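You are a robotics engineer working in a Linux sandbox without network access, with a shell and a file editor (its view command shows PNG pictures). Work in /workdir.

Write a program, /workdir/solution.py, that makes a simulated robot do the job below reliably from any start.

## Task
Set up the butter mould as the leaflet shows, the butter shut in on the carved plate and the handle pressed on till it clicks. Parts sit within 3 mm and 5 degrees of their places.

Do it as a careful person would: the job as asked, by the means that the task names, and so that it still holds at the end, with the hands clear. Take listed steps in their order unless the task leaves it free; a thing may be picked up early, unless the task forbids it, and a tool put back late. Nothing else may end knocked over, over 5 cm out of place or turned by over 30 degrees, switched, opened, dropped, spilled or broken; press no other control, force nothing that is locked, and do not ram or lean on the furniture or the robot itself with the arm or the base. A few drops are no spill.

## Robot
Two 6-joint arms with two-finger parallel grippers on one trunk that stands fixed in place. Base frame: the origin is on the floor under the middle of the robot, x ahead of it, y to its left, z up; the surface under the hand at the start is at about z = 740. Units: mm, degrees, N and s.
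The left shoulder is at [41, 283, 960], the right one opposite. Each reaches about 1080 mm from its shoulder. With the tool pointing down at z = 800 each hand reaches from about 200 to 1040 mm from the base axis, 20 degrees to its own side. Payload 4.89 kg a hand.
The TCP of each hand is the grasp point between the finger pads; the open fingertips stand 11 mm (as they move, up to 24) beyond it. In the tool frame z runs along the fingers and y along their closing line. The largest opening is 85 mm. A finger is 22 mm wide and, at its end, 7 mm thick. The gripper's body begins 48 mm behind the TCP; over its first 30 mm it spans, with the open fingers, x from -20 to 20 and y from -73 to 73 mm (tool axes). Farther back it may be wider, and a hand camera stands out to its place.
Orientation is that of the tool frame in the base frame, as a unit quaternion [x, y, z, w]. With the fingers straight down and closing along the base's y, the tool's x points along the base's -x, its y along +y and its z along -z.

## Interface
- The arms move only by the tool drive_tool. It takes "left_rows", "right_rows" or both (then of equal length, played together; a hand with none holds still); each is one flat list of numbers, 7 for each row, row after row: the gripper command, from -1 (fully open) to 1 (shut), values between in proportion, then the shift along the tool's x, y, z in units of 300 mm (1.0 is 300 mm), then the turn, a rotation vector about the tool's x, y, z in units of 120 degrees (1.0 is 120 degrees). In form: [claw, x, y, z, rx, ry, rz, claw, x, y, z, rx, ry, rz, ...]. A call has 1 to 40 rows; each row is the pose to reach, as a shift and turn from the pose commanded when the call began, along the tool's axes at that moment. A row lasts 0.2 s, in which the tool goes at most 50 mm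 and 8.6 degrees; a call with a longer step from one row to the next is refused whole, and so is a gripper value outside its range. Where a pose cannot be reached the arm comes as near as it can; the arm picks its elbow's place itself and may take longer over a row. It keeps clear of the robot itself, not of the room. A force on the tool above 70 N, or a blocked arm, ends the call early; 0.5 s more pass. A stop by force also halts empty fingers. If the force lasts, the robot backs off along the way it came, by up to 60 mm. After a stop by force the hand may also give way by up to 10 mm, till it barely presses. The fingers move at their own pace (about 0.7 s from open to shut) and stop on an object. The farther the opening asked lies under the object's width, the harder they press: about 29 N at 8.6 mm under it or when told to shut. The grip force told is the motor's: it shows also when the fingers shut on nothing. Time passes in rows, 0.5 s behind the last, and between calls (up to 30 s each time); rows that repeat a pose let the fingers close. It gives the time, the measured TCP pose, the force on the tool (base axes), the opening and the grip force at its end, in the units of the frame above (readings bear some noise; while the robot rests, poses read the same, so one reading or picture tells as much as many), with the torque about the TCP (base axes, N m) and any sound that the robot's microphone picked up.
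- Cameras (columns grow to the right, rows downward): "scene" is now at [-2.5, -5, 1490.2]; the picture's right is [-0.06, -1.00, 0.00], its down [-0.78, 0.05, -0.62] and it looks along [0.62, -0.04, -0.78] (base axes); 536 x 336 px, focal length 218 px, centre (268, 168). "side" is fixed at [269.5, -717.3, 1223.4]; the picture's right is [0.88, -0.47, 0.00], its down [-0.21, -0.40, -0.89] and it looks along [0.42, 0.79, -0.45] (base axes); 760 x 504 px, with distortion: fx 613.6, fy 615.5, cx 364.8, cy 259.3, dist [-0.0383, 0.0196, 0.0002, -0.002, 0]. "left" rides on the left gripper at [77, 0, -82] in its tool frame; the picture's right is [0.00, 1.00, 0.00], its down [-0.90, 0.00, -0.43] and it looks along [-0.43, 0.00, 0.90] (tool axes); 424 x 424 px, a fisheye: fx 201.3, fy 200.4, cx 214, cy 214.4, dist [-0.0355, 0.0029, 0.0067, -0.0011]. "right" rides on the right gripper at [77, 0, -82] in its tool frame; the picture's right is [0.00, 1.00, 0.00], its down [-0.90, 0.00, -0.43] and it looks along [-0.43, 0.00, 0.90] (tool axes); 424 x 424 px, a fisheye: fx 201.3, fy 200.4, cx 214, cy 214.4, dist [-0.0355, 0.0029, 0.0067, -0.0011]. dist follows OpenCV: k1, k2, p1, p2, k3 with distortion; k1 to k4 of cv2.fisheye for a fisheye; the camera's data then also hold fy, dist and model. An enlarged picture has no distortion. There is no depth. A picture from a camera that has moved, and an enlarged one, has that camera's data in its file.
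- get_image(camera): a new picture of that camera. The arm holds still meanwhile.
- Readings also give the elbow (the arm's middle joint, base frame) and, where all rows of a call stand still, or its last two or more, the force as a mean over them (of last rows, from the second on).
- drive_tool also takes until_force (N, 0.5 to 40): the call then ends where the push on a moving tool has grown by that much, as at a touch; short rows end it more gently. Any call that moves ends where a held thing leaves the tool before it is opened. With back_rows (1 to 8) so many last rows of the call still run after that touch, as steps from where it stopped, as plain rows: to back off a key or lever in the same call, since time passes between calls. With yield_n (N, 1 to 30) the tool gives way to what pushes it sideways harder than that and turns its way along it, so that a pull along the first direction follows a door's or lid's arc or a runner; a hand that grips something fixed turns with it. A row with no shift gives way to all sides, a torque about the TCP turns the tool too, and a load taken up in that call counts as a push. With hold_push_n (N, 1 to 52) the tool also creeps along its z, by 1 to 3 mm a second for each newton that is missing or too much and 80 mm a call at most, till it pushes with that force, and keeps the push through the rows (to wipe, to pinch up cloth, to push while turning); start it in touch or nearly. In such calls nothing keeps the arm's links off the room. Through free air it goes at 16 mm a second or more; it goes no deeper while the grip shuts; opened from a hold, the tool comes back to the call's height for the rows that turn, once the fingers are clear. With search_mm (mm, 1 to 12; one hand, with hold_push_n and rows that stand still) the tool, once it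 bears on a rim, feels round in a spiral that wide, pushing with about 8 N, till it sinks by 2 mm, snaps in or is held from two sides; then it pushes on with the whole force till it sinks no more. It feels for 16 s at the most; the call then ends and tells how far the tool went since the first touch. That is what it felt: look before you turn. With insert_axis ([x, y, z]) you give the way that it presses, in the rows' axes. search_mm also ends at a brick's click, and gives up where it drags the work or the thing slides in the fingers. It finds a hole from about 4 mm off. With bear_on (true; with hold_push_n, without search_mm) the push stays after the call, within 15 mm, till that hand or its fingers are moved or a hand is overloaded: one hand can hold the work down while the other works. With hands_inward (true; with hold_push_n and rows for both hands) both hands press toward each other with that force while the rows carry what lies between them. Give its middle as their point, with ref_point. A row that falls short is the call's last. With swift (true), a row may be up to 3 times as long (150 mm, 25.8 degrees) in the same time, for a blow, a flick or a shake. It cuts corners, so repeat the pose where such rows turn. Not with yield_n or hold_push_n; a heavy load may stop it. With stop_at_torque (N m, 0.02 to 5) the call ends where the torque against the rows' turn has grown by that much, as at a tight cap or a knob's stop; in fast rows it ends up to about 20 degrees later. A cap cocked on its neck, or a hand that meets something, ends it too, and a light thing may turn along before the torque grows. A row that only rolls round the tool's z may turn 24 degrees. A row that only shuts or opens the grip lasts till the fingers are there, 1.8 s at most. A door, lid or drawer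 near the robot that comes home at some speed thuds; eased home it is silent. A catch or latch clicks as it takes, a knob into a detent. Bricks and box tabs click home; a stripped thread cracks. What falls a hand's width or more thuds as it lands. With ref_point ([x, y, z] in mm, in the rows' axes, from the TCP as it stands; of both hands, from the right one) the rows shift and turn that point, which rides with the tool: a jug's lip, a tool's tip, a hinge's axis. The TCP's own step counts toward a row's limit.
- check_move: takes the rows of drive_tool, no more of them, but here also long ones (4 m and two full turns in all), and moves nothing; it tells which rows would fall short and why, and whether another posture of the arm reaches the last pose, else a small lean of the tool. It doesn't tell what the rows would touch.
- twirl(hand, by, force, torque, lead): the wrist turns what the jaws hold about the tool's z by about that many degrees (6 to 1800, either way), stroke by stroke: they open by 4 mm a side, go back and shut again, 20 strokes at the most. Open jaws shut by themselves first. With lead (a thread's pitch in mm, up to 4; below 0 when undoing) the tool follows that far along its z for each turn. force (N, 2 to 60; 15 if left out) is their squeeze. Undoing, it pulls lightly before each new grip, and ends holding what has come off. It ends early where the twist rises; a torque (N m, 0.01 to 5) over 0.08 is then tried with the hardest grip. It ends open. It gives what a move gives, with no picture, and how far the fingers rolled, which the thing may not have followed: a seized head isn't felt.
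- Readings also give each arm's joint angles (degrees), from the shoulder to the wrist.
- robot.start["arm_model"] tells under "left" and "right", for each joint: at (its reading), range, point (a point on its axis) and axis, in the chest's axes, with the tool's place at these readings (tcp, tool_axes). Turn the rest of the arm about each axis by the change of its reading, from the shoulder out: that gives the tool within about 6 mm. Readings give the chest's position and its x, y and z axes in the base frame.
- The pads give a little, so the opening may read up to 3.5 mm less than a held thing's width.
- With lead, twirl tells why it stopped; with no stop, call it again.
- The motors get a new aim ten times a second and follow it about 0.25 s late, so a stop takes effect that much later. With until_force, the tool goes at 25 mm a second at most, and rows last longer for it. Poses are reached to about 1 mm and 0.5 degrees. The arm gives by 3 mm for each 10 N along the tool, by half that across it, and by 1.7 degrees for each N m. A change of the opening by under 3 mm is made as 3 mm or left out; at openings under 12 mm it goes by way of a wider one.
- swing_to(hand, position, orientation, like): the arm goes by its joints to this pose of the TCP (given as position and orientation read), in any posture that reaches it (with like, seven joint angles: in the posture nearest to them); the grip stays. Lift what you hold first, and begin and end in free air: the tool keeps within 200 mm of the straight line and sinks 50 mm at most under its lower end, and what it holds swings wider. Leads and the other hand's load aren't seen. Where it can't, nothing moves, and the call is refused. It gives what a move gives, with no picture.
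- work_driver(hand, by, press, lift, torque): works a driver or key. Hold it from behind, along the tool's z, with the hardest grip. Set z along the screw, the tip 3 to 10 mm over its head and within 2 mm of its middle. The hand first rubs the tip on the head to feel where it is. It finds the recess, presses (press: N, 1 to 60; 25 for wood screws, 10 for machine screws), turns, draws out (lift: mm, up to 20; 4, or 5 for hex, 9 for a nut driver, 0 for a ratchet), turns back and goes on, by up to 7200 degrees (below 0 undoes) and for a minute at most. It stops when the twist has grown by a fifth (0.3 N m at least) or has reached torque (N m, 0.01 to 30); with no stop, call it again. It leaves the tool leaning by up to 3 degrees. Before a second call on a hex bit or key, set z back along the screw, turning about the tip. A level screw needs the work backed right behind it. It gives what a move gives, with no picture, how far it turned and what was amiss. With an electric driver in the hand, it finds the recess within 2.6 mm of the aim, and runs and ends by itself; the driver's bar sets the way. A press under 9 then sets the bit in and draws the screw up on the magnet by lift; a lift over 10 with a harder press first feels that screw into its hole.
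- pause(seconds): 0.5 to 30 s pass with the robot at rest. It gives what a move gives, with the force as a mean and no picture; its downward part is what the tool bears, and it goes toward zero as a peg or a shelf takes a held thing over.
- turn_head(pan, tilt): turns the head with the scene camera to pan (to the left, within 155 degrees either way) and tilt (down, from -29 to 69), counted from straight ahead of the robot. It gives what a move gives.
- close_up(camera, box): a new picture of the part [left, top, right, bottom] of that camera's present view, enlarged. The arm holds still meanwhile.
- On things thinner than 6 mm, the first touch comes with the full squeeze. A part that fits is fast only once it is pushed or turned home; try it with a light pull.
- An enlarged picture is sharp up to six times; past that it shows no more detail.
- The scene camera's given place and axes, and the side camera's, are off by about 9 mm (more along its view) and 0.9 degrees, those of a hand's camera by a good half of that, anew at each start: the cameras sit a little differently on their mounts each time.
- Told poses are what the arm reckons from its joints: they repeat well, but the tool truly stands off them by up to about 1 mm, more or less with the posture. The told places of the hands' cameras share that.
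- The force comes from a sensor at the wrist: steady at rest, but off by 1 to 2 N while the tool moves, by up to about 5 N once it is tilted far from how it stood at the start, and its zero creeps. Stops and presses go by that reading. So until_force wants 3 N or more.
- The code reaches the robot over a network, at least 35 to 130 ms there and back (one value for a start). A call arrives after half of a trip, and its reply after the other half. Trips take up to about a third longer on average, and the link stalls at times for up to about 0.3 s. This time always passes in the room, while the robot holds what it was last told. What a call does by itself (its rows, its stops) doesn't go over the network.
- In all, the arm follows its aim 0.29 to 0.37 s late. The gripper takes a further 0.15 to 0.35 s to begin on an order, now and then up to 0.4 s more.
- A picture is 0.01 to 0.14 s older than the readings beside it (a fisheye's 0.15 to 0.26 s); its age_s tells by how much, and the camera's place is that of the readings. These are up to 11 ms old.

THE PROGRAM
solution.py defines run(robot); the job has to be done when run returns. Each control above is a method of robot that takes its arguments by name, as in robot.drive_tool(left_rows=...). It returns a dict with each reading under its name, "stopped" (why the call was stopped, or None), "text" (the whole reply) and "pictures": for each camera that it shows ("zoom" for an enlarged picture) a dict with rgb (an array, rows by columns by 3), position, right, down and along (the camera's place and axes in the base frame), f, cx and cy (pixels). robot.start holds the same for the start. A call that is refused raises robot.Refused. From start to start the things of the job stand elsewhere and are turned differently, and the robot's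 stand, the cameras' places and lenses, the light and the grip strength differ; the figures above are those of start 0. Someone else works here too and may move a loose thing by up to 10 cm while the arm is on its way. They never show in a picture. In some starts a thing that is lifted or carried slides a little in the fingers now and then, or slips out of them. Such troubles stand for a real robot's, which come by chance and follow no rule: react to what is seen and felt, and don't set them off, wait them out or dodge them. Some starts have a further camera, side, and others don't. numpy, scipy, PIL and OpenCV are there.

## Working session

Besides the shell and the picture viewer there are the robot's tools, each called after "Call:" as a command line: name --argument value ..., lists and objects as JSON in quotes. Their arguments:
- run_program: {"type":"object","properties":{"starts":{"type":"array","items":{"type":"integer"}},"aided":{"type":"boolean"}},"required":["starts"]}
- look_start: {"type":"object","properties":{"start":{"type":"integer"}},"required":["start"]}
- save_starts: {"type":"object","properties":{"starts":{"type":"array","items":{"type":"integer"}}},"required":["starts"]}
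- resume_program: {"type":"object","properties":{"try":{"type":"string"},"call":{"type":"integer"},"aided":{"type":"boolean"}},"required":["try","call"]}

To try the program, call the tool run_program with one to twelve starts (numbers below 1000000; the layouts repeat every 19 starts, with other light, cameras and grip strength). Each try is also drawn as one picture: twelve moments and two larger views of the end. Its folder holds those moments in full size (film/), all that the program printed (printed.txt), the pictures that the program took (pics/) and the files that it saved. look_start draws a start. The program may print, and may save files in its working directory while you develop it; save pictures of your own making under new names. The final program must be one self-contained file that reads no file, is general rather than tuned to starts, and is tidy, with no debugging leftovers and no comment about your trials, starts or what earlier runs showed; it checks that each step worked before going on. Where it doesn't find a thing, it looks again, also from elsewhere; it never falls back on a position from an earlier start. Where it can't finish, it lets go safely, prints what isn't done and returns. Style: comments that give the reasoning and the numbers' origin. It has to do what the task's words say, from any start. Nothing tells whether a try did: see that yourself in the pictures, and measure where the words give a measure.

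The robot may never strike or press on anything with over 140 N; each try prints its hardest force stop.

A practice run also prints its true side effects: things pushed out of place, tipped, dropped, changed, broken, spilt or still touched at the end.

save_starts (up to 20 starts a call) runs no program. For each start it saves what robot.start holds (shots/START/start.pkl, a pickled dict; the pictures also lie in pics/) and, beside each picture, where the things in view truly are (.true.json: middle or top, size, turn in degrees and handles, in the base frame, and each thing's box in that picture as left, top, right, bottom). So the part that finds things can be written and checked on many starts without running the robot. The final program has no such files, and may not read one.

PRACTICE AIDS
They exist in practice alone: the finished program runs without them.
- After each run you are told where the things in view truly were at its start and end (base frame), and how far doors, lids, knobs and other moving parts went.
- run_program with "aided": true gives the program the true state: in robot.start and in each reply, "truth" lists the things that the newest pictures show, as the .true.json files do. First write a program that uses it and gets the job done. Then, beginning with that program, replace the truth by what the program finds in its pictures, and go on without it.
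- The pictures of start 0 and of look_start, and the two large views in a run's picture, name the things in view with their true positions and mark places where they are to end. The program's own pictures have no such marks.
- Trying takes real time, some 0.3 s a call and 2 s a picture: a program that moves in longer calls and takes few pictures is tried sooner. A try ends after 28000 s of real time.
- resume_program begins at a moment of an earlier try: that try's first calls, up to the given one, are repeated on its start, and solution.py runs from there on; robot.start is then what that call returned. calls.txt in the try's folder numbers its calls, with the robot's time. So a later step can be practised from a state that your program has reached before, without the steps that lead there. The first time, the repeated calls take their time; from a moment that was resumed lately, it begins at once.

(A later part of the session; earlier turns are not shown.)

```bash
cd /workdir && cat src/d_hand.py src/e_plan.py
```

```text
# ---------------------------------------------------------------- one hand

APPROACH = 50       # mm back along the fingers before and after a grip; the deepest grip is 22
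RELEASE = 14        # mm by which the fingers open to let go


class Trouble(Exception):
    """A step that did not work."""


class Arm:
    """The arm's kinematics, to tell beforehand whether a pose can be held with room to spare."""

    def __init__(self, start, name):
        model = start["arm_model"][name]
        chest = pose(start["chest position"], np.array(start["chest axes"]).T)
        used = np.linalg.norm(model["axis"], axis=1) > 0.5
        self.axes = unit(np.array(model["axis"])[used] @ chest[:3, :3].T)
        self.points = apply(chest, model["point"])[used]
        self.tool = chest @ pose(model["tcp"], Rotation.from_matrix(np.array(model["tool_axes"]).T).as_matrix())
        self.at, self.limits = np.array(model["at"])[used], np.array(model["range"])[used]
        self.known = {}

    def forward(self, angles):
        """The tool's pose, and each joint's point and axis."""
        T, points, axes = np.eye(4), [], []
        turns = Rotation.from_rotvec(self.axes * np.radians(angles - self.at)[:, None]).as_matrix()
        for point, axis, R in zip(self.points, self.axes, turns):
            points.append(apply(T, point))
            axes.append(T[:3, :3] @ axis)
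            T = T @ pose(point - R @ point, R)
        return T @ self.tool, np.array(points), np.array(axes)

    def solve(self, goal):
        """Joint angles for the goal in the posture of the start, or None."""
        angles = self.at
        for target in line(self.tool, goal, 150, 30) + [goal] * 6:
            T, points, axes = self.forward(angles)
            error = np.r_[(target - T)[:3, 3] / 300, untwist(target @ inv(T))[3:]]
            J = np.c_[np.cross(axes, T[:3, 3] - points) / 300, axes].T
            angles = angles + np.degrees(np.linalg.solve(J.T @ J + 1e-3 * np.eye(6), J.T @ error))
        return angles if np.linalg.norm(error) < 0.005 else None

    def knuckles(self, goal):
        """Middles of the wrist's housings with the tool at the goal; None if that is out of easy reach."""
        key = tuple(np.round(np.r_[goal[:3, 3] / 6, goal[:3, 1] * 20, goal[:3, 2] * 20]))
            self.known[key], angles = None, self.solve(goal)
            # 12 degrees short of a straight elbow leave 6 mm of reach to spare.
            if (angles is not None and 25 < angles[4] < 155
                    and (angles > self.limits[:, 0] + 12).all() and (angles < self.limits[:, 1] - 12).all()):
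                T, points, axes = self.forward(angles)
                wrist = points[4] + axes[4] * ((points[5] - points[4]) @ axes[4])
                self.known[key] = np.array([0.25 * points[2] + 0.75 * points[3], points[3], points[4], wrist])


class Hand:
    """One arm with its gripper and camera."""

    def __init__(self, robot, name):
        self.robot, self.name = robot, name
        self.side = 1 if name == "left" else -1
        self.arm = Arm(robot.start, name)
        # The part in the fingers, its pose in the tool's frame, and its width between the pads.
        self.load, self.held, self.width = None, None, 0
        self.read(robot.start)
        self.aim, self.asked, self.at_rest = self.pose, 85, True
        self.lens = robot.start["pictures"][name]
        self.told_mount = inv(self.pose) @ pose(self.lens["position"], camera_axes(self.lens))
        self.mount, self.white, self.slab = self.told_mount, None, None

    def read(self, reply):
        def get(key):
            return np.array(reply[f"{self.name}_{key}"], float)

        self.reply = reply
        self.pose = pose(get("position"), Rotation.from_quat(get("orientation")).as_matrix())
        self.gap, self.squeeze = float(get("finger_gap")), float(get("finger_force"))
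        # After a stop, or short of a pose that is out of reach, the robot counts on from where it is.
        if reply.get("stopped") or "out of reach" in reply.get("text", ""):
            self.aim = self.pose
        if self.load:
            self.load.T = self.pose @ self.held
            if not self.holds():
                part, self.load = self.load, None
                raise Trouble(f"the {part.kind.name} slipped out of the fingers")

    def holds(self):
        """Whether the part is between the fingers; with pads that give, the gap reads up to 3.5 mm under its width."""
        return self.gap > self.width - 4.5 and self.squeeze > 0.7

    def rows(self, poses):
        """The rows for these poses; they count from the pose last commanded."""
        claw = np.clip(1 - 2 * self.asked / 85, -1, 1)
        steps = [untwist(inv(self.aim) @ T) for T in poses]
        return [float(v) for x in steps for v in (claw, *x[:3] / 300, *np.degrees(x[3:]) / 120)]

    def drive(self, poses, **options):
        """Runs through the poses; tells whether something stopped the hand on the way."""
        self.at_rest = False
        while poses:
            poses = line(self.aim, poses[0]) + poses[1:]
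            # A call takes 40 rows, and a rotation vector is only of use well under half a turn.
            count = next((i for i, T in enumerate(poses[:40]) if apart(self.aim, T)[1] > 150), 40)
            batch, poses = poses[:count], poses[count:]
            reply = self.robot.drive_tool(**{f"{self.name}_rows": self.rows(batch)}, **options)
            self.aim = batch[-1]
            self.read(reply)
            if reply["stopped"]:
                return True
        return False

    def can_follow(self, *goals):
        """Asks the robot, which also knows where its own body and its other arm are."""
        poses = [T for a, b in zip((self.aim, *goals), goals) for T in line(a, b, 300, 50)]
        return "fall short" not in self.robot.check_move(**{f"{self.name}_rows": self.rows(poses)})["text"]

    def go(self, *goals, step=45.0, rest=True):
        """A move through free air; with rest, the arm stands still enough for a picture at its end."""
        for retries in range(3, -1, -1):
            # The repeat of each goal keeps the arm from cutting the corner.
            legs = [line(a, b, step) + [b] for a, b in zip((self.aim, *goals), goals)]
            if not self.drive([T for leg in legs for T in leg] + [goals[-1]] * (2 if rest else 0)):
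                break
            # The robot also reports a loss when the thing only shifts in the fingers.
            if not retries or "left the tool" not in self.reply["stopped"]:
                raise Trouble(f"the {self.name} hand was stopped on its way")
            goals = goals[np.argmin([min(sum(apart(self.pose, T)) for T in leg) for leg in legs]):]
        distance, degrees = apart(self.pose, goals[-1])
        if distance > 12 or degrees > 5:
            self.aim = self.pose
            raise Trouble(f"the {self.name} hand could not get to its place")
        if rest:
            # The arm ignores up to 1 mm of its aim; more than that is an error left by a stop.
            self.aim = self.aim @ twist(untwist(inv(self.aim) @ self.pose) * (1 if distance > 1 else 0.5))
            self.at_rest = True

    def feel(self, *goals, newtons, step=3.0):
        """Goes by the goals till it meets this force; tells whether it was stopped."""
        return self.drive([T for a, b in zip((self.aim, *goals), goals) for T in line(a, b, step, 1.5) + [b]],
                          until_force=newtons)

    def grip(self, gap):
        self.asked = gap
        # The first finger to touch may nudge the thing, which the robot takes for losing it.
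        for _ in range(3):
            if not self.drive([self.aim]):
                break

    def grip_softly(self, span):
        """Butter pushes back with 1.4 N a mm and dents from 7 N on; 2.6 mm under its width hold it well.

        Met askew it is wider, by this span, and once it is felt the fingers close in small steps."""
        self.grip(span + 2)
        self.grip(span - 2.6)
        while self.squeeze < 2.5 and self.asked > self.width - 2.5:
            gap = max(self.width - 2.6, self.asked - (1.2 if self.squeeze > 0.5 else 3.1))
            # The fingers make no step of under 3 mm, so a small one goes by way of a wider opening.
            if self.asked - gap < 3:
                self.grip(self.asked + 3.1)
            self.grip(gap)

    def let_go(self):
        self.load = None
        self.grip(min(85, self.gap + RELEASE))
        self.go(backed(self.aim, APPROACH), step=20, rest=False)

    def settle(self):
        """Lets the arm come to rest, as a picture is up to 0.26 s older than its readings."""
        if not self.at_rest:
            self.read(self.robot.pause(seconds=0.5))
            self.at_rest = True

    def view(self, points, mount=None):
        """An enlarged picture that takes in these points."""
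        self.settle()
        mount = self.mount if mount is None else mount
        pixels = project(self.lens, self.pose @ mount, points)
        # Past 60 degrees off the axis an undistorted picture is stretched beyond use.
        size = np.array(self.lens["rgb"].shape[1::-1])
        low = np.clip(pixels.min(0), 0.1 * size, 0.8 * size)
        high = np.clip(pixels.max(0), low + 0.1 * size, 0.9 * size)
        picture = self.robot.close_up(camera=self.name, box=[int(v) for v in (*low, *high)])["pictures"]["zoom"]
        # The camera's axes are told ten times finer than the tool's.
        tool = pose(self.pose[:3, 3], camera_axes(picture) @ self.told_mount[:3, :3].T)
        self.pose = tool
        return View(picture, tool @ mount, [(gripper(round(self.gap), False), tool)], self.white)


# ---------------------------------------------------------------- planning

LIFT = 30           # mm straight up after a grip, which clears the racks
HOVER = 22          # mm over the first possible touch, in case the part has slid down in the fingers
CLEARANCE = 1.5     # mm between the fingers and what is not to be gripped; the arm is true to about 1
SLACK = 6           # mm that a part may be let go higher than planned, if it sits deeper in the fingers


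class Room:
    """The (shape, pose) things that a hand and its load have to keep clear of."""

    def __init__(self, things):
        self.things = things
        self.clouds = [apply(T, shape.points) for shape, T in things]
        self.bounds = [(cloud.min(0) - (6, 6, 200), cloud.max(0) + 6) for cloud in self.clouds]

    def touches(self, shape, T, margin):
        """Convex solids overlap only where an edge of one runs through the other."""
        cloud = apply(T, shape.points)
        low, high = cloud.min(0) - margin, cloud.max(0) + margin
        for thing, theirs, (a, b) in zip(self.things, self.clouds, self.bounds):
            if (a < high).all() and (b > low).all():
                mine = cloud[((cloud > a - margin) & (cloud < b + margin)).all(1)]
                theirs = theirs[((theirs > low) & (theirs < high)).all(1)]
                if (depth_in([thing], mine) > -margin).any() or (depth_in([(shape, T)], theirs) > -margin).any():
                    return True
        return False

    def admits(self, hand, T):
        """Whether the arm reaches the pose with its wrist (62 mm about each housing) in free air."""
        knuckles = hand.arm.knuckles(T)
        return knuckles is not None and depth_in(self.things, knuckles).max() < -62 - 10

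    def route(self, hand, goal):
        """Waypoints to the goal, as low as is safe, since what slips out should not fall far."""
        fingers = gripper(round(max(hand.gap, hand.asked)))

        def free(a, b, margin):
            poses = [T for T in line(a, b, 15, 6) if min(apart(T, end)[0] for end in (hand.aim, goal)) > 20]
            return not any(self.touches(fingers, T, margin) or hand.load
                           and self.touches(hand.load.kind.shape, T @ hand.held, 1.4 * margin) for T in poses)

        def aloft(T, z, inward):
            """Over T; nearer to the shoulder where the arm is too short for that."""
            way = unit((hand.arm.points[1] - T[:3, 3]) * (1, 1, 0))
            tries = (moved(T, (z - T[2, 3]) * Z + d * way) for d in range(inward, 200, 10))
            return next((U for U in tries if hand.arm.knuckles(U) is not None), T)

        if not hand.load and free(hand.aim, goal, 10):
            return [goal]
        # Margins for the ways up, across and down. Close beside something the upright ones have to be narrow,
        # and where the hand is all but touching, straight up is still the best way out.
        margins = (10, 10, 10), (0.5, 10, 0.5), (-30, 10, 0.5)
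        for margins, rise, inward in itertools.product(margins, range(0, 260, 20), (0, 60)):
            z = max(hand.aim[2, 3], goal[2, 3]) + rise
            way = [hand.aim, aloft(hand.aim, z, inward), aloft(goal, z, inward), goal]
            if all(map(free, way, way[1:], margins)):
                return way[1:]
        raise Trouble(f"the {hand.name} hand has no clear way")


@cache
def grasps(kind, grip):
    """The ways to hold a part by one pair of faces: tool poses in its frame, and a cost for a poor hold."""
    shape, (axis, width, middle) = kind.shape, grip
    axis = np.eye(3)["xyz".index(axis)]
    plane, span = np.array([X, np.cross(X, axis)]), np.arange(-150, 151)
    faces = [depth_in([(shape, np.eye(4))], grid(span, span) @ plane + (middle + side * (width / 2 - 1.2)) * axis) > 0
             for side in (-1, 1)]
    faces = np.logical_and(*faces).reshape(len(span), -1)
    # Each point stands for 5.5 mm2. The last row stays free: in a deeper grip the palm hides a wall's far end.
    pad = grid(np.linspace(-9.6, 9.6, 8), [0], np.arange(-1, -24, -2.0))
    tools, costs = [], []
    for degrees in range(0, 360, 6):
        x = turn(axis, degrees) @ X
        R = np.c_[x, axis, np.cross(x, axis)]
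        across, _, deep = np.abs(shape.points @ R).max(0)
        tips = grid(np.arange(-(across // 9), across // 9 + 1) * 9, [middle],
                    np.arange(-(deep // 2), deep // 2 + 1) * 2) @ R.T
        cells = np.round((tips[:, None] + pad @ R.T) @ plane.T).astype(int) - span[0]
        touch = faces[cells[..., 0], cells[..., 1]]
        good = (touch.sum(1) > 10) & ~touch[:, pad[:, 2] < -22].any(1)
        tips, touch = tips[good], touch[good]
        contact = touch @ pad / touch.sum(1)[:, None]
        # A hold far from the centre of mass lets the part turn between the pads.
        lever = np.linalg.norm(np.cross(tips + contact @ R.T - shape.core.mean(0), axis), axis=1)
        cost = 2 * np.exp(-5.5 * touch.sum(1) / 200) + (lever / (15 if kind.soft else 50)) ** 2 + contact[:, 2] / 200
        for flip in (np.eye(3), turn(Z, 180)):
            tools += [pose(tip - tip_reach(width) * R[:, 2], R @ flip) for tip in tips]
            costs += list(cost)
    return np.array(tools), np.array(costs)


def steps_to_upright(kind, up):
    """How many times a part with this side up has to be set down before it stands as in the mould.

    The fingers can't span its length, so it is only ever turned about y or z, a quarter at a time."""
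    if (abs(up[2]) if kind.soft else up[2]) > 0.75:
        return 0
    return 1 if (up[2] > -0.5 if kind.round else abs(up[0]) > 0.75) else 2


def resting_side(kind, up):
    """The side that comes up when a part held with this side up is let go on a flat top."""
    return max((rest @ R for rest in kind.rests for R in kind.likenesses), key=lambda side: side @ up)


@dataclass
class Transfer:
    """One pick and place: to the seat, or else to a free spot, to turn the part over or fetch it nearer."""
    hand: Hand
    to_seat: bool
    pick: np.ndarray     # the tool's pose
    held: np.ndarray     # the part's pose in the tool's frame
    up: np.ndarray       # the side of the part that is to end up on top
    roll: float          # degrees by which the pads meet the part askew
    width: float         # of the part between the pads, once they lie flat on it
    span: float          # of the part along the closing line, as it lies
    opening: int


class Planner:
    """Finds the cheapest transfers that take a part at pose T to its seat, or a step toward that."""

    def __init__(self, kind, T, seat, room, spots):
        self.kind, self.T, self.seat, self.room, self.spots = kind, T, seat, room, spots

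    def aims(self, up):
        """(to the seat or not, the side to end on top, the cost of the steps still to come)."""
        kind, steps = self.kind, steps_to_upright(self.kind, up)
        sides = [Z, resting_side(kind, X), resting_side(kind, -X)] + ([] if kind.round else [-Z])
        return ([(True, side, 0) for side in ([Z, -Z] if kind.soft else [Z])]
                + [(False, side, 2.5 + 2.5 * steps_to_upright(kind, side))
                   for side in sides if steps_to_upright(kind, side) < steps]
                + [(False, resting_side(kind, up), 3.5 + 2.5 * steps)])

    def options(self):
        """(cost, the part's pose, the tool's in its frame, width, roll, aim), the cheapest first."""
        kind, found = self.kind, []
        variants = [(self.T @ pose(R=spin), 0, grip) for grip in kind.grips
                    for spin in (kind.likenesses if kind.round else [np.eye(3)])]
        if not kind.round:
            # At the end of the arm's reach the pads may have to meet the part askew: good for a fetch only.
            variants += [(self.T, roll, kind.grips[0]) for roll in range(-32, 33, 8) if roll]
        for T, roll, grip in variants:
            tools, poor = grasps(kind, grip)
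            # Askew, one face lies lower, and its finger has to reach that much deeper.
            tools = tools @ pose((0, 0, grip[1] / 2 * np.sin(np.radians(abs(roll)))))
            tools[:, :3] = Rotation.from_rotvec(np.radians(roll) * tools[:, :3, 0]).as_matrix() @ tools[:, :3]

            def lean(up, spare):
                """The tool's lean with this side of the part up; endless where it reaches far under the part."""
                local = up @ tools[:, :3]
                lowest = local[:, 3] + (local[:, :3] @ gripper(grip[1]).hull.T).min(1)
                clear = (lowest > (kind.shape.points @ up).min() + spare) & (np.abs(local[:, 1]) < 0.6)
                return np.where(clear, np.degrees(np.arccos(np.clip(-local[:, 2], -1, 1))), np.inf)

            picking = lean(T[2, :3], -8)
            # With the camera toward the robot the wrist is in the middle of its range.
            base = poor + abs(roll) / 10 + 0.5 * (picking / 30) ** 2 + 0.15 * tools[:, :3, 0] @ T[0, :3]
            for to_seat, up, extra in self.aims(T[2, :3])[-1 if roll else 0:]:
                placing = lean(up, CLEARANCE)
                cost = base + extra + (1.2 if to_seat else 0.2) * (placing / 30) * (placing / 30 + 0.4)
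                usable = (picking < 63) & (placing < (41 if to_seat else 63))
                found += [(cost[i], T, tools[i], grip[1], roll, to_seat, up) for i in np.flatnonzero(usable)]
        return sorted(found, key=lambda option: option[0])

    def can_release(self, tool, width):
        return not any(self.room.touches(gripper(round(width) + wider), backed(tool, d), CLEARANCE)
                       for wider, d in ((RELEASE, 0), (0, 0), (RELEASE, 25), (RELEASE, APPROACH)))

    def fall(self, place, width, most):
        """How far above its place the tool has to stop for the fingers to open freely; None if too far."""
        return next((rise for rise in range(most + 1) if self.can_release(moved(place, rise * Z), width)), None)

    def goals(self, hand, to_seat, up, held, width, start, slack=0):
        """Poses of the part in which the hand that holds it so can set it down; the handiest first."""
        kind, G = self.kind, inv(held)
        if to_seat:
            groups = [[T for T in (self.seat @ pose(R=R) for R in kind.likenesses) if T[2, :3] @ up > 0.9]]
        else:
            foot = (kind.shape.points @ up).min()
            groups = ([pose(spot - foot * Z, turn(Z, a) @ swing(up, Z)) for a in range(0, 360, 30)]
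                      for spot in self.spots)
        for group in groups:
            for T in sorted(group, key=lambda T: abs(yaw_of(T @ G)) + 0.6 * abs(yaw_of(T @ G) - yaw_of(start))):
                if (self.can_release(moved(T @ G, (to_seat * kind.fall + slack) * Z), width)
                        and all(self.room.admits(hand, moved(T @ G, rise * Z))
                                for rise in (to_seat * kind.fall, to_seat * kind.entry + HOVER))):
                    yield T

    def transfers(self, hands):
        shape = self.kind.shape
        itself, fits_in_hand = Room([(shape, np.eye(4))]), {}
        for _, T, G, width, roll, to_seat, up in self.options():
            pick, span = T @ G, round(np.ptp(shape.points @ G[:3, 1])) if roll else width
            if G.tobytes() not in fits_in_hand:
                fits_in_hand[G.tobytes()] = not itself.touches(gripper(span + 2), G, -0.5)
            if not fits_in_hand[G.tobytes()] or self.room.touches(gripper(span), pick, CLEARANCE):
                continue
            able = [hand for hand in hands
                    if all(self.room.admits(hand, U) for U in (pick, backed(pick, APPROACH), moved(pick, LIFT * Z)))]
            openings = (opening for opening in (min(85, span + 24), span + 10) if span + 10 <= opening <= 85
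                        and not any(self.room.touches(gripper(opening), backed(pick, d), 1.5) for d in (0, 25, 50)))
            opening = next(openings, None) if able else None
            for hand in able if opening else ():
                if next(self.goals(hand, to_seat, up, inv(G), width, pick), None) is not None:
                    yield Transfer(hand, to_seat, pick, inv(G), up, roll, width, span, opening)
```

```bash
cd /workdir && cat src/f_job.py
```

```text
# ---------------------------------------------------------------- knowing where things are

BEARINGS = (-35, 35)        # degrees; two views this far apart fix a part's height and tilt
ALL_ROUND = (-75, 0, 75)    # for a part that may lie any way up, and half hidden
LEVELS = 9                  # from the table up to the top of the presser


@dataclass(eq=False)
class Part:
    kind: Kind
    seat: np.ndarray             # in the slab's frame
    T: np.ndarray = None         # where it was last seen
    home: np.ndarray = None      # where it was last taken from
    missed: tuple = ()           # the tool's poses at picks that failed
    done: bool = False


def ring(centre, radius):
    return centre + radius * np.array([turn(Z, degrees) @ X for degrees in range(0, 360, 30)])


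class Workplace:
    """The two hands and what is known of the things on the table."""

    def __init__(self, robot):
        self.robot = robot
        self.hands = [Hand(robot, "left"), Hand(robot, "right")]
        self.parts = [Part(kind, seat) for kind, seat in STEPS]
        self.slab, self.slab_seen, self.fixed, self.busy = None, True, {}, None

    def things(self, without=None):
        parts = [(part.kind.shape, part.T) for part in self.parts if part.T is not None and part is not without]
        return list(self.fixed.items()) + parts

    def call_out(self, hand):
        """Only one hand is over the table at a time."""
        if self.busy not in (None, hand):
            self.park(self.busy)
        self.busy = hand

    def travel(self, hand, goal):
        self.call_out(hand)
        way = Room(self.things(hand.load)).route(hand, goal)
        hand.go(*way, step=25 if hand.load and hand.load.kind.soft else 45)

    def park(self, hand):
        """High up before its own shoulder, a hand is clear of the table and of the other arm's work."""
        self.busy = None
        self.travel(hand, pose((450, hand.side * 400, 1100), DOWN))
        self.busy = None

    def hands_for(self, point):
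        """Both hands, the one on that side first; in the middle the one that is already out."""
        return sorted(self.hands, key=lambda hand: -hand.side * point[1] - 150 * (hand is self.busy))

    def look(self, centre, radius, bearings, hands=None):
        """Pictures of the ring about the centre, from above and from each of these bearings."""
        room, views = Room(self.things()), []
        screens = [thing for thing in room.things if thing[0] is COUNTER]
        for bearing in bearings:
            # 15 degrees of pitch swing the fingers out of the picture; more of it lengthens the reach.
            for rise, yaw, pitch, hand in itertools.product((0, 50, 110), (bearing, bearing / 3), (15, 30),
                                                            hands or self.hands_for(centre)):
                R = tool_down(yaw, pitch)
                eye = centre + (140 + radius + rise) * (turn(Z, yaw) @ (-np.tan(np.radians(pitch + 13)), 0, 1))
                T = pose(eye - R @ hand.mount[:3, 3], R)
                if (room.admits(hand, T) and not room.touches(gripper(85), T, 25)
                        and not hidden(screens, centre[None], eye, 10)[0]):
                    hand.asked = 85
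                    self.travel(hand, T)
                    views.append(hand.view(ring(centre, radius + 25)))
                    break
        return views

    # ---- the slab and the cameras

    def slab_guesses(self):
        """Where the slab may be by the head camera; if it isn't there, the head looks about."""
        for head in (None, (0, 55), (30, 50), (-30, 50)):
            if head:
                self.robot.turn_head(pan=head[0], tilt=head[1])
            picture = self.robot.get_image(camera="scene")["pictures"]["scene"]
            view = View(picture, pose(picture["position"], camera_axes(picture)))
            # The table is at about 740, and the slab lies on a board of 12 mm.
            yield next(candidates([view], MARBLE_SLAB, (), np.array([650, 0, 752]), 450, tilt=0))

    def find_slab(self):
        """Finds the slab, and by it how each hand's camera sits on its mount and what it takes for white."""
        for guess in self.slab_guesses():
            slab = self.spot_slab(guess)
            if slab is not None:
                self.furnish(slab)
                if all(self.calibrate(hand) for hand in sorted(self.hands, key=lambda h: h is not self.busy)):
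                    return
        raise Trouble("the slab was not found")

    def spot_slab(self, guess):
        """The slab's rough pose by its white, if it is within 110 mm of the guess."""
        views = [view.only(WHITE) for view in self.look(guess[:3, 3], 160, (0,))]
        if not views:
            return None
        rough = next(candidates(views, MARBLE_SLAB, (), apply(guess, (0, 0, BOARD_Z)), 110, tilt=0))
        slab = fit(views, SLAB, rough, freedom=(10, 10, 10, 0.5, 0.5, 5), reach=25)
        if support(views, SLAB, slab, within=3) < 0.5:
            return None
        yaw = np.degrees(np.arctan(slab[1, 0] / slab[0, 0]))
        return pose((*slab[:2, 3], guess[2, 3]), turn(Z, yaw))

    def calibrate(self, hand):
        """Three yaws part the camera's shift from its tilt. Over the slab, its flanks can't mislead the fit."""
        views = []
        for yaw, pitch, height in ((75 * hand.side, -25, 190), (0, 12, 160), (-75 * hand.side, 12, 180)):
            R = tool_down(yaw, pitch)
            eye = self.slab[:3, 3] + (-30, -40 * np.sin(np.radians(yaw)), height)
            self.travel(hand, pose(eye - R @ hand.told_mount[:3, 3], R))
            views.append(hand.view(SLAB.around(self.slab, 20), hand.told_mount))
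        error, slab = fit_mount(views, self.slab)
        if support(views, SLAB, slab) < 0.8:
            return False
        marble = apply(slab, grid((-50, 50), np.arange(-80, 81, 4), (0,)))
        hand.white = np.median(np.vstack([sample(view.rgb, view.pixels(marble)[None])[0] for view in views]), 0)
        hand.mount, hand.slab = hand.told_mount @ error, slab
        self.furnish(slab)
        return True

    def furnish(self, slab):
        """The slab and the room that is to be kept free about it, till board and leaflet have been seen."""
        self.slab = slab
        self.fixed = {shape: slab @ pose(place) for shape, place in (
            (SLAB, (0, 0, 0)), (TABLE, (0, 0, TABLE_Z)), (BOARD, (50, 0, TABLE_Z)),
            (LEAFLET, (270, 0, TABLE_Z)), (COUNTER, (370, -628, TABLE_Z)))}

    def sight_slab(self, hand, views, others):
        """Each posture has its own error of about 1 mm, so a part is set against the slab in the same pictures."""
        others = [thing for thing in others if thing[0] is not SLAB]
        slab = fit(views, SLAB, hand.slab, others, freedom=(3, 3, 0.5, 0.05, 0.05, 1), reach=4)
        self.slab_seen = support(views, SLAB, slab, others) > 0.4
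        if not self.slab_seen:
            raise Trouble("the slab is not where it was")
        self.shift_slab(slab)

    def shift_slab(self, slab):
        for part in self.parts:
            if part.done:
                part.T = slab @ inv(self.slab) @ part.T
        self.slab = self.fixed[SLAB] = slab

    def follow_slab(self):
        """Finds the slab again after it has been moved. Walls on it may hide much of its white."""
        views = self.look(self.slab[:3, 3], 190, ALL_ROUND)
        others = [thing for thing in self.things() if thing[0] in (TABLE, BOARD)]
        rough = next(candidates(views, MARBLE_SLAB, (), apply(self.slab, (0, 0, BOARD_Z)), 130, tilt=0))
        rough = rough if rough[:3, 0] @ self.slab[:3, 0] > 0 else rough @ pose(R=turn(Z, 180))
        slab = fit(views, SLAB, rough, others, freedom=(9, 9, 0.5, 0.05, 0.05, 5), reach=6)
        if support(views, SLAB, slab, others) > 0.4:
            shift = slab @ inv(self.busy.slab)
            for hand in self.hands:
                hand.slab = shift @ hand.slab
            self.shift_slab(slab)

    # ---- the parts

    def survey(self, bearings):
        """Pictures of the table's four quarters, each by the hand on its side."""
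        views = []
        for hand in sorted(self.hands, key=lambda hand: hand is not self.busy):
            for x, order in ((-150, 1), (100, -1)):
                views += self.look(apply(self.slab, (x, hand.side * 150, BOARD_Z)), 165, bearings[::order], [hand])
        return views

    def place_fixture(self, views, shape, reach, yaws):
        """Finds the board or the leaflet within this reach of where it is expected."""
        _, T = max((slide(views, shape, self.fixed[shape] @ pose(R=turn(Z, yaw)), (), (X, Y), reach, 5)
                    for yaw in yaws), key=lambda pair: pair[0])
        T = fit(views, shape, T, freedom=(9, 9, 0.1, 0.02, 0.02, 3), reach=6)
        if support(views, shape, T, within=2.5) > 0.35:
            self.fixed[shape] = T

    def place_leaflet(self, views):
        """Its white tells its foot from the board's far edge, and its sides from the lines printed on it."""
        self.place_fixture(views + [view.only(WHITE) for view in views], LEAFLET, 110, range(-12, 13, 3))
        strip = grid((4, 10, 16), np.arange(-208, 209, 4)) @ ((0.7, 0, 1), Y)

        def whiteness(T):
            points = apply(T, strip)
            return sum((sample(view.tint(WHITE), view.pixels(points)[None])[0] - 0.2) @ view.shows(points)
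                       for view in views)

        self.fixed[LEAFLET] = max((self.fixed[LEAFLET] @ pose(y * Y) for y in range(-120, 121, 3)), key=whiteness)

    def take_stock(self):
        """Where everything is, roughly; the parts are looked at closely when their turn comes."""
        views = self.survey(BEARINGS)
        self.place_fixture(views, BOARD, 60, (-3, 0, 3))
        self.place_leaflet(views)
        self.fixed.update({rack: self.fixed[BOARD] @ T for rack, T in RACKS.items()})
        walls = [part for part in self.parts if part.kind in (LONG_SIDE, SHORT_END)]
        for part, slot in zip(walls, SLOTS):
            part.T = self.fixed[BOARD] @ slot
        for part in self.parts:
            if part not in walls:
                # Astride the board's edge a part tilts by up to 30 degrees. Any other way up is left to find().
                others, foot = self.things(part), apply(self.slab, (0, 0, TABLE_Z))
                guesses = candidates(views, part.kind, others, foot, 330, levels=2, tilt=35)
                part.T = next(iter(locate(views, part.kind, guesses, others)), None)

    def search(self, part, views, centre, radius, known):
        """The poses in which the part may be within the radius, the likeliest first. The known ones are tried too."""
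        if not views:
            return []
        others, foot = self.things(part), np.r_[centre[:2], self.slab[2, 3] + TABLE_Z]
        guesses = itertools.chain(known, candidates(views, part.kind, others, foot, radius, LEVELS))
        return locate(views, part.kind, guesses, others)

    def inspect(self, part, rough, bearings):
        """Looks closely at where the part should be; tells whether it is there."""
        kind, others = part.kind, self.things(part)
        part.T = rough
        views = self.look(rough[:3, 3], np.linalg.norm(kind.shape.points, axis=1).max(), bearings)
        part.T = None
        T = fit(views, kind.shape, slide(views, kind.shape, rough, others, (X, Y), 6)[1], others, reach=3)
        if certainty(views, kind, T, others) < 1.1 or sticks_in(kind.shape, T, others):
            T = next(iter(self.search(part, views, rough[:3, 3], 25, [rough, T])), None)
        if T is None or certainty(views, kind, T, others) < 0.85:
            return False
        if kind.round:
            # Its spin can't be seen; the grips count on a level y axis.
            y = unit(np.cross(Z + 1e-3 * X, T[:3, 2]))
            T = pose(T[:3, 3], np.c_[np.cross(y, T[:3, 2]), y, T[:3, 2]])
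        part.T = T
        if np.linalg.norm((T - self.slab)[:2, 3]) < 70:
            self.sight_slab(self.busy, views, self.things())
        return True

    def find(self, part):
        """Looks at the part closely. If it is not where it was: around there, then over the whole table."""
        last, shape = part.T, part.kind.shape
        # Down between the walls the butter shows only its far edges.
        bearings = ALL_ROUND if part.kind.soft else BEARINGS
        if last is not None and would_rest(shape, last, self.things(part)) and self.inspect(part, last, bearings):
            return True
        part.T = None
        known = [T for T in (last, part.home, self.slab @ part.seat) if T is not None]
        for near in (True, False)[last is None:]:
            centre = np.r_[(last if near else self.slab)[:2, 3], self.slab[2, 3] + BOARD_Z]
            views = self.look(centre, 150, ALL_ROUND) if near else self.survey(ALL_ROUND)
            for rough in self.search(part, views, centre, 150 if near else 330, known)[:2]:
                if self.inspect(part, rough, ALL_ROUND):
                    return True
        print(f"The {part.kind.name} was not found.")
        return False

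    def free_spots(self, part):
        """Level places with room for the hand about them, the roomiest and nearest first."""
        spots = apply(self.slab, grid(np.arange(-260, 150, 30), np.arange(-230, 231, 30), (BOARD_Z - 1,)))
        outside = (np.abs(apply(inv(self.fixed[BOARD]), spots)[:, :2]) - (150, 300)).max(1)
        spots[:, 2] += np.where(outside < 0, 1, 1 + TABLE_Z - BOARD_Z)
        others = [apply(T, shape.points) for shape, T in self.things(part) if shape not in (TABLE, BOARD)]
        room = cKDTree(np.vstack(others)[:, :2]).query(spots[:, :2])[0]
        room = np.minimum(room, np.abs(outside) + 30)
        # At 600 mm from the robot the hand can lean every way.
        cost = (np.maximum(130 - room, 0) * 4 + np.abs(np.linalg.norm(spots[:, :2], axis=1) - 600)
                + 0.3 * np.linalg.norm(spots - part.T[:3, 3], axis=1))
        return [spots[i] for i in np.argsort(cost) if room[i] > 80][:8]
```

```bash
cd /workdir && cat src/g_work.py; cat devrun.py; cat build.py
```

```text
# ---------------------------------------------------------------- the job

# A long side has half a mm of play lengthwise. If one corner catches the groove's end, it turns in the fingers
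# and jams. So it dips the other corner in first, slides that to its end of the groove, and only then comes level.
CORNER = pose((-75, 0, -34))
DIP = [CORNER @ pose((along, 0, up), turn(Y, -tilt)) @ inv(CORNER)
       for along, up, tilt in ((4, 15, 4), (4, 5, 4), (-2, 5, 4), (-2, 5, 0), (0, 4, 0))]


class Job(Workplace):
    """Puts the parts in their seats, in the leaflet's order."""

    clicked = False

    def seat_of(self, part):
        """In the base frame. The presser has 1 mm of play, and the handle has to follow it."""
        if part.kind is PRESSER_HANDLE:
            presser = self.parts[self.parts.index(part) - 1]
            return moved(self.slab @ part.seat, (presser.T - self.slab @ presser.seat)[:3, 3] * (1, 1, 0))
        return self.slab @ part.seat

    def in_seat(self, part, higher=0.0):
        """Within the task's 3 mm and 5 degrees; the pictures tell this to about 0.5 mm.

        The butter's rounded edges are less exact, but once it is down the walls keep it within 2.8 mm."""
        seat = self.slab @ part.seat
        x, y, z = (part.T - seat)[:3, 3]
        return (np.hypot(x, y) < 3 + 1.5 * part.kind.soft and -3 < z < 3 + higher
                and part.kind.degrees(part.T, seat) < 5)

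    def planner(self, part):
        return Planner(part.kind, part.T, self.seat_of(part), Room(self.things(part)), self.free_spots(part))

    def plan(self, part):
        transfers = (transfer for transfer in self.planner(part).transfers(self.hands_for(part.T[:3, 3]))
                     if all(sum(apart(transfer.pick, T)) > 15 for T in part.missed))
        for transfer in itertools.islice(transfers, 40):
            self.call_out(transfer.hand)
            if transfer.hand.can_follow(backed(transfer.pick, APPROACH), transfer.pick):
                return transfer
        raise Trouble(f"there is no way to take the {part.kind.name}")

    # ---- taking

    def pick_up(self, part, transfer):
        hand, kind, others = transfer.hand, part.kind, self.things(part)
        hand.asked, part.T = transfer.opening, transfer.pick @ transfer.held
        part.missed += (transfer.pick,)
        self.travel(hand, backed(transfer.pick, APPROACH))
        # The last look is by the hand that grips, and shows whether the part has been moved meanwhile.
        views = [hand.view(kind.shape.around(part.T, 10))]
        T = fit(views, kind.shape, part.T, others, (2, 2, 1, 1, 1, 0.01 if kind.round else 1.5), 4, np.eye(3))
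        if certainty(views, kind, T, others) < 0.85:
            raise Trouble(f"the {kind.name} is no longer where it was")
        part.T, part.home, pick = T, T, T @ inv(transfer.held)
        if hand.feel(backed(pick, APPROACH - 8), pick, newtons=8, step=5):
            if apart(hand.pose, pick)[0] > 3:
                raise Trouble(f"the fingers met something on their way to the {kind.name}")
            hand.go(backed(hand.aim, 3), rest=False)
        hand.width = transfer.width
        if kind.soft:
            hand.grip_softly(transfer.span)
        else:
            hand.grip(0)
        if not hand.holds() or hand.gap > transfer.span + 3:
            raise Trouble(f"the fingers did not close on the {kind.name} as they should")
        hand.load, hand.held, part.missed = part, transfer.held, ()
        hand.go(moved(hand.aim, LIFT * Z), step=12)
        self.sight_load(hand, transfer.roll)

    def sight_load(self, hand, roll=0):
        """Finds how the part sits in the fingers. Between the pads it can only slide and turn in their plane,
        unless they met it askew by this roll, which their squeeze may have undone."""
        part, kind = hand.load, hand.load.kind
        shape, others = kind.shape, self.things(part)
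        if kind.soft and abs(hand.gap - 45) < 4:
            shape = butter(hand.gap)         # it is as narrow as the fingers squeeze it
        views = [hand.view(shape.around(hand.pose @ hand.held, 15))]
        tool, (place, R) = hand.pose, (hand.held[:3, 3], hand.held[:3, :3])
        starts = (tool @ pose(R=turn(Y, pitch)) @ pose(place, turn(X, share * roll) @ R)
                  for pitch in (0, -4, 4, -8, 8, -13, 13, -19, 19) for share in ((0, 0.5, 1) if roll else (0,)))
        slid = sorted((slide(views, shape, T, others, tool[:3, [0, 2]].T, 14) for T in starts), key=lambda s: -s[0])
        freedom = (5, 0.7, 5, 1, 6, 1) if abs(R[1]).max() > 0.997 and not roll else (5, 3, 5, 8, 6, 3)
        fits = [fit(views, shape, T, others, freedom, 3, tool[:3, :3])
                for T in (tool @ hand.held, *(T for _, T in slid[:5]))]
        # A slide is the exception, a turn all the more, so they have to show in edges and colour.
        T = max(fits, key=lambda T: evidence(views, shape, T, others)[1] + 60 * colour_match(views, kind, T, others)
                - np.dot((0.3, 1), apart(T, tool @ hand.held)))
        if support(views, shape, T, others) < 0.45:
            raise Trouble(f"the {kind.name} is not in the fingers as it was")
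        part.T, hand.held = T, inv(tool) @ T

    # ---- setting down

    def carry(self, hand, to_seat, up):
        """Takes the load to over its seat or a free spot, and gives the pose that it is to have there."""
        kind = hand.load.kind
        goal = next(self.planner(hand.load).goals(hand, to_seat, up, hand.held, hand.gap, hand.aim, SLACK), None)
        if goal is None:
            raise Trouble(f"the {kind.name} can't be set down as it is held")
        self.travel(hand, moved(goal @ inv(hand.held), (to_seat * kind.entry + HOVER) * Z))
        return goal

    def set_down(self, hand, up):
        """Sets the load on a free spot, with this side up."""
        part, goal = hand.load, self.carry(hand, False, up)
        with suppress(Trouble):
            self.sight_load(hand)
        place = goal @ inv(hand.held)
        fall = self.planner(part).fall(place, hand.gap, 3 * SLACK) or 0
        # Butter would be dented by a push that the wrist can feel, so it goes by sight alone.
        hand.feel(moved(place, (fall + (0.5 if part.kind.soft else -3)) * Z), newtons=4)
        part.T = goal
        hand.let_go()

    def insert(self, hand, up):
        """Lowers the load into its seat by sight, and tries again from just above if it stops short."""
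        part, kind = hand.load, hand.load.kind
        way_round = inv(self.seat_of(part)) @ self.carry(hand, True, up)

        def sight():
            """The tool's pose with the part in its seat."""
            self.sight_load(hand)
            self.sight_slab(hand, [hand.view(SLAB.around(self.slab, 6))], self.things())
            return self.seat_of(part) @ way_round @ inv(hand.held)

        place = sight()
        # Slots and chamfers catch a part from 2 mm off, so these nudges cover errors of twice that.
        for nudge in ((0, 0, 0), (0, 0, 0), (1.5, 1.5, 0), (-1.5, -1.5, 0), (1.5, -1.5, 0), (-1.5, 1.5, 0)):
            above = moved(place, (kind.entry + 6) * Z)
            hand.go(moved(hand.aim, max(0, above[2, 3] - hand.aim[2, 3]) * Z), above, step=15)
            place = moved(sight(), nudge)
            fall = self.planner(part).fall(place, hand.gap, kind.fall + SLACK)
            if fall is None:
                break
            way = ([place @ hand.held @ T @ inv(hand.held) for T in DIP] if kind is LONG_SIDE
                   else [moved(place, (kind.entry + 3) * Z)])
            # The butter and what goes on top of it are only laid down; the rest is pushed home.
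            hand.feel(*way, moved(place, (fall if kind.fall else -2.5) * Z),
                      newtons=4 if kind.fall or kind.round else 10)
            place = sight()
            if self.in_seat(part, higher=fall + 1.5 * kind.round):
                part.T = self.seat_of(part) @ way_round
                return hand.let_go()
        raise Trouble(f"the {kind.name} did not go into its seat")

    def recover(self):
        """After a trouble: sets down what is still held, and takes the hand back into free air."""
        hand = self.busy
        if hand is None:
            return
        with suppress(Trouble):
            if hand.load:
                hand.go(moved(hand.aim, HOVER * Z), step=15)
                self.set_down(hand, resting_side(hand.load.kind, hand.load.T[2, :3]))
                return
        with suppress(Trouble):
            if hand.load:
                hand.feel(moved(hand.aim, ((self.slab - hand.aim)[2, 3] + TABLE_Z) * Z), newtons=4)
        with suppress(Trouble):
            hand.let_go()

    # ---- the whole

    def put_in(self, part):
        """Looks, takes and sets down, till the part is seen in its seat. An overturned wall needs four rounds."""
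        part.done = False
        for _ in range(12):
            try:
                if not self.slab_seen:
                    self.follow_slab()
                if not self.find(part):
                    break
                # Before it clicks, the handle stands 1.5 mm higher on its peg.
                if self.in_seat(part, higher=1.5 * part.kind.round):
                    part.done = True
                    return
                transfer = self.plan(part)
                self.pick_up(part, transfer)
                (self.insert if transfer.to_seat else self.set_down)(transfer.hand, transfer.up)
            except Trouble as trouble:
                print(f"Looking again, as {trouble}.")
                self.recover()
        raise Trouble(f"the {part.kind.name} could not be put in its seat")

    def press(self, handle):
        """The click takes 17 N. Butter gives way to that slowly, so the press is a short one with shut fingers.

        The arm gives 3 mm for each 10 N and lags its aim, hence the depth that is asked."""
        above = pose(handle.T[:3, 3] + (21 + tip_reach(0) + 12) * Z, DOWN)
        hand = self.hands_for(above[:3, 3])[0]
        hand.asked = 0
        self.travel(hand, above)
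        for depth in (18, 21, 24):
            if not hand.feel(moved(above, -18 * Z), newtons=3, step=2):
                break
            hand.settle()
            touch = moved(above, (hand.pose - above)[2, 3] * Z)
            hand.drive([moved(touch, -depth * Z)] * 2 + [moved(touch, Z)] * 3)
            self.clicked = "snap" in hand.reply["text"]
            hand.go(above, step=15)
            if self.clicked:
                return
        raise Trouble("the handle did not click")

    def astray(self):
        """The parts that are put in and in sight, but no longer in their seats."""
        views = self.look(apply(self.slab, (0, 0, 45)), 80, BEARINGS)
        with suppress(Trouble):
            self.sight_slab(self.busy, views, self.things())
        astray = []
        for part in self.parts:
            if part.done and part.kind not in (CARVED_PLATE, BUTTER_PAT):
                shape, others = part.kind.shape, self.things(part)
                part.T = fit(views, shape, part.T, others, (2, 2, 2, 2, 2, 2), 3)
                if support(views, shape, part.T, others) < 0.4 or not self.in_seat(part):
                    astray.append(part)
        return astray

    def work(self):
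        for hand in self.hands:
            self.park(hand)
        self.find_slab()
        self.take_stock()
        for part in self.parts:
            if part.kind is BUTTER_PAT:
                # This is the last moment at which a wall can still be put right.
                for wall in self.astray():
                    self.put_in(wall)
            self.put_in(part)
        self.press(self.parts[-1])
        for part in self.astray():
            part.done = False

    def finish(self):
        """Leaves the hands empty and clear, and tells what is not done."""
        if self.busy:
            if self.busy.load:
                self.recover()
            with suppress(Trouble):
                self.park(self.busy)
        undone = [f"the {part.kind.name} is not in its seat" for part in self.parts if not part.done]
        undone += [] if self.clicked else ["the handle is not pressed on"]
        print(f"Not done: {'; '.join(undone)}." if undone else "The mould is set up and the handle has clicked.")


def run(robot):
    job = Job(robot)
    try:
        job.work()
    except (Trouble, robot.Refused) as trouble:
        print(f"Stopping, as {trouble}.")
    job.finish()
def eul(T): return np.r_[T[:3,3],Rotation.from_matrix(T[:3,:3]).as_euler('xyz',degrees=True)]
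def fmt(T): return 'None' if T is None else '['+' '.join('%.1f'%v for v in eul(T))+']'
np.set_printoptions(precision=2,suppress=True,linewidth=200)
import time, traceback
_view=Hand.view
def view(self,*a,**k):
    v=_view(self,*a,**k); self.robot.marks.append(dict(tag=self.robot.tag,call=len(self.robot.log),camera=v.camera,tool=v.hand[0][1],gap=self.gap,white=self.white,name=self.name,held=self.held,
        parts=[None if p.T is None else p.T.copy() for p in JOB[0].parts],slab=JOB[0].slab)); return v
Hand.view=view
JOB=[]; LAST={}
def _log(job,*a):
    r=job.robot
    with open('log.txt','a') as f: print('%3d %5.0f'%(len(r.log),r.clock),*a,file=f)
def _wrap(name,after=None):
    f=getattr(Job,name)
    def g(self,*a,**k):
        old=self.robot.tag; self.robot.tag=old+'/'+name; t=time.process_time(); LAST.clear() if name in('inspect','sight_load','sight_slab') else 0
        try:
            out=f(self,*a,**k)
            if after: _log(self,name,after(self,out,*a),'cpu %.0f'%(time.process_time()-t))
            return out
        except Trouble as e:
            _log(self,name,'TROUBLE',e,_last()); NT[0]+=1
            if NT[0]>LIMIT: raise Enough()
            raise
        finally: self.robot.tag=old
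    setattr(Job,name,g)
def _spy(name):
    f=globals()[name]
    def g(*a,**k):
        out=f(*a,**k); LAST[name[:3]]=round(float(out),2); return out
    globals()[name]=g
_spy('support'); _spy('colour_match')
_cm=colour_match
def colour_match(views,kind,T,others=()):
    LAST['_']=(views,kind,T,others); return _cm(views,kind,T,others)
def _last():
    d=dict(LAST)
    if '_' in d:
        views,kind,T,o=d.pop('_'); P=apply(T,kind.shape.core); c=[]
        for v in views:
            Q=P[v.shows(P,o)]
            if len(Q): c+=list(np.log(sample(blur(v.rgb.astype(np.float32),1),v.pixels(Q)[None])[0]/v.white+.01))
        if c:
            c=np.array(c); d['rgb']=' '.join('%.2f'%x for x in np.percentile(np.c_[c[:,0]-c[:,1],c[:,2]-c[:,1],c[:,1]],[15,85],axis=0).T.ravel())
    return d
class Enough(Exception): pass
NT=[0]; LIMIT=5
def _rel(j,p): 
    if p.T is None: return 'None'
    e=inv(j.slab@p.seat)@p.T
    return 'seat'+fmt(e) if np.linalg.norm(e[:2,3])<25 else fmt(p.T)
_wrap('calibrate',lambda j,o,h:f'{h.name} {o} {fmt(inv(h.told_mount)@h.mount)} slab {fmt(j.slab)} white {h.white}')
def _stock(j,o):
    j.robot.marks.append(dict(tag='state',slab=j.slab,fixed=[j.fixed[BOARD],j.fixed[LEAFLET]]))
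    return f'board {fmt(inv(j.slab)@j.fixed[BOARD])} leaflet {fmt(inv(j.slab)@j.fixed[LEAFLET])} '+' '.join(p.kind.name+fmt(p.T) for p in j.parts if p.kind not in(LONG_SIDE,SHORT_END))
_wrap('take_stock',_stock)
_wrap('inspect',lambda j,o,p,*a:f'{p.kind.name} {o} {_rel(j,p)} {_last()}')
_wrap('find'); _wrap('search',lambda j,o,p,*a:p.kind.name+' '.join(fmt(T) for T in o[:3])); _wrap('follow_slab',lambda j,o:fmt(j.slab))
_wrap('plan',lambda j,t,p:f'{t.hand.name} seat={t.to_seat} up={t.up} roll={t.roll} w={t.width} open={t.opening} lean={angle(t.pick[:3,2],-Z):.0f} yaw={yaw_of(t.pick):.0f} held={fmt(t.held)}')
_wrap('pick_up',lambda j,o,p,t:f'gap {t.hand.gap} {t.hand.squeeze} N')
_wrap('sight_load',lambda j,o,h,*a:f'held {fmt(h.held)} {_rel(j,h.load)} {_last()} F {h.reply[h.name+"_force"][2]} sq {h.squeeze}')
_wrap('sight_slab',lambda j,o,h,*a:f'{fmt(inv(h.slab)@j.slab)} {_last()}' )
_wrap('insert',lambda *a:''); _wrap('set_down',lambda *a:''); _wrap('recover',lambda *a:''); _wrap('press',lambda j,*a:j.clicked)
_wrap('astray',lambda j,o:[p.kind.name for p in o]+[_rel(j,p) for p in j.parts if p.done])
_init=Job.__init__
def init(self,robot): JOB[:]=[self]; _init(self,robot)
Job.__init__=init
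_run=run
def run(robot):
    import harness
    robot=harness.Rec(robot); robot.tag=''
    try: (globals().get('job') or _run)(robot)
    except Enough: print('ENOUGH')
    except Exception: print(traceback.format_exc())
    robot.save()
import sys,glob
extra=sys.argv[1:]
s=''.join(open(f).read() for f in sorted(glob.glob('/workdir/src/*.py')))
if extra: s+="\nimport sys; sys.path.insert(0,'/workdir')\n"+''.join(open(f).read() for f in extra)
open('/workdir/solution.py','w').write(s)
```

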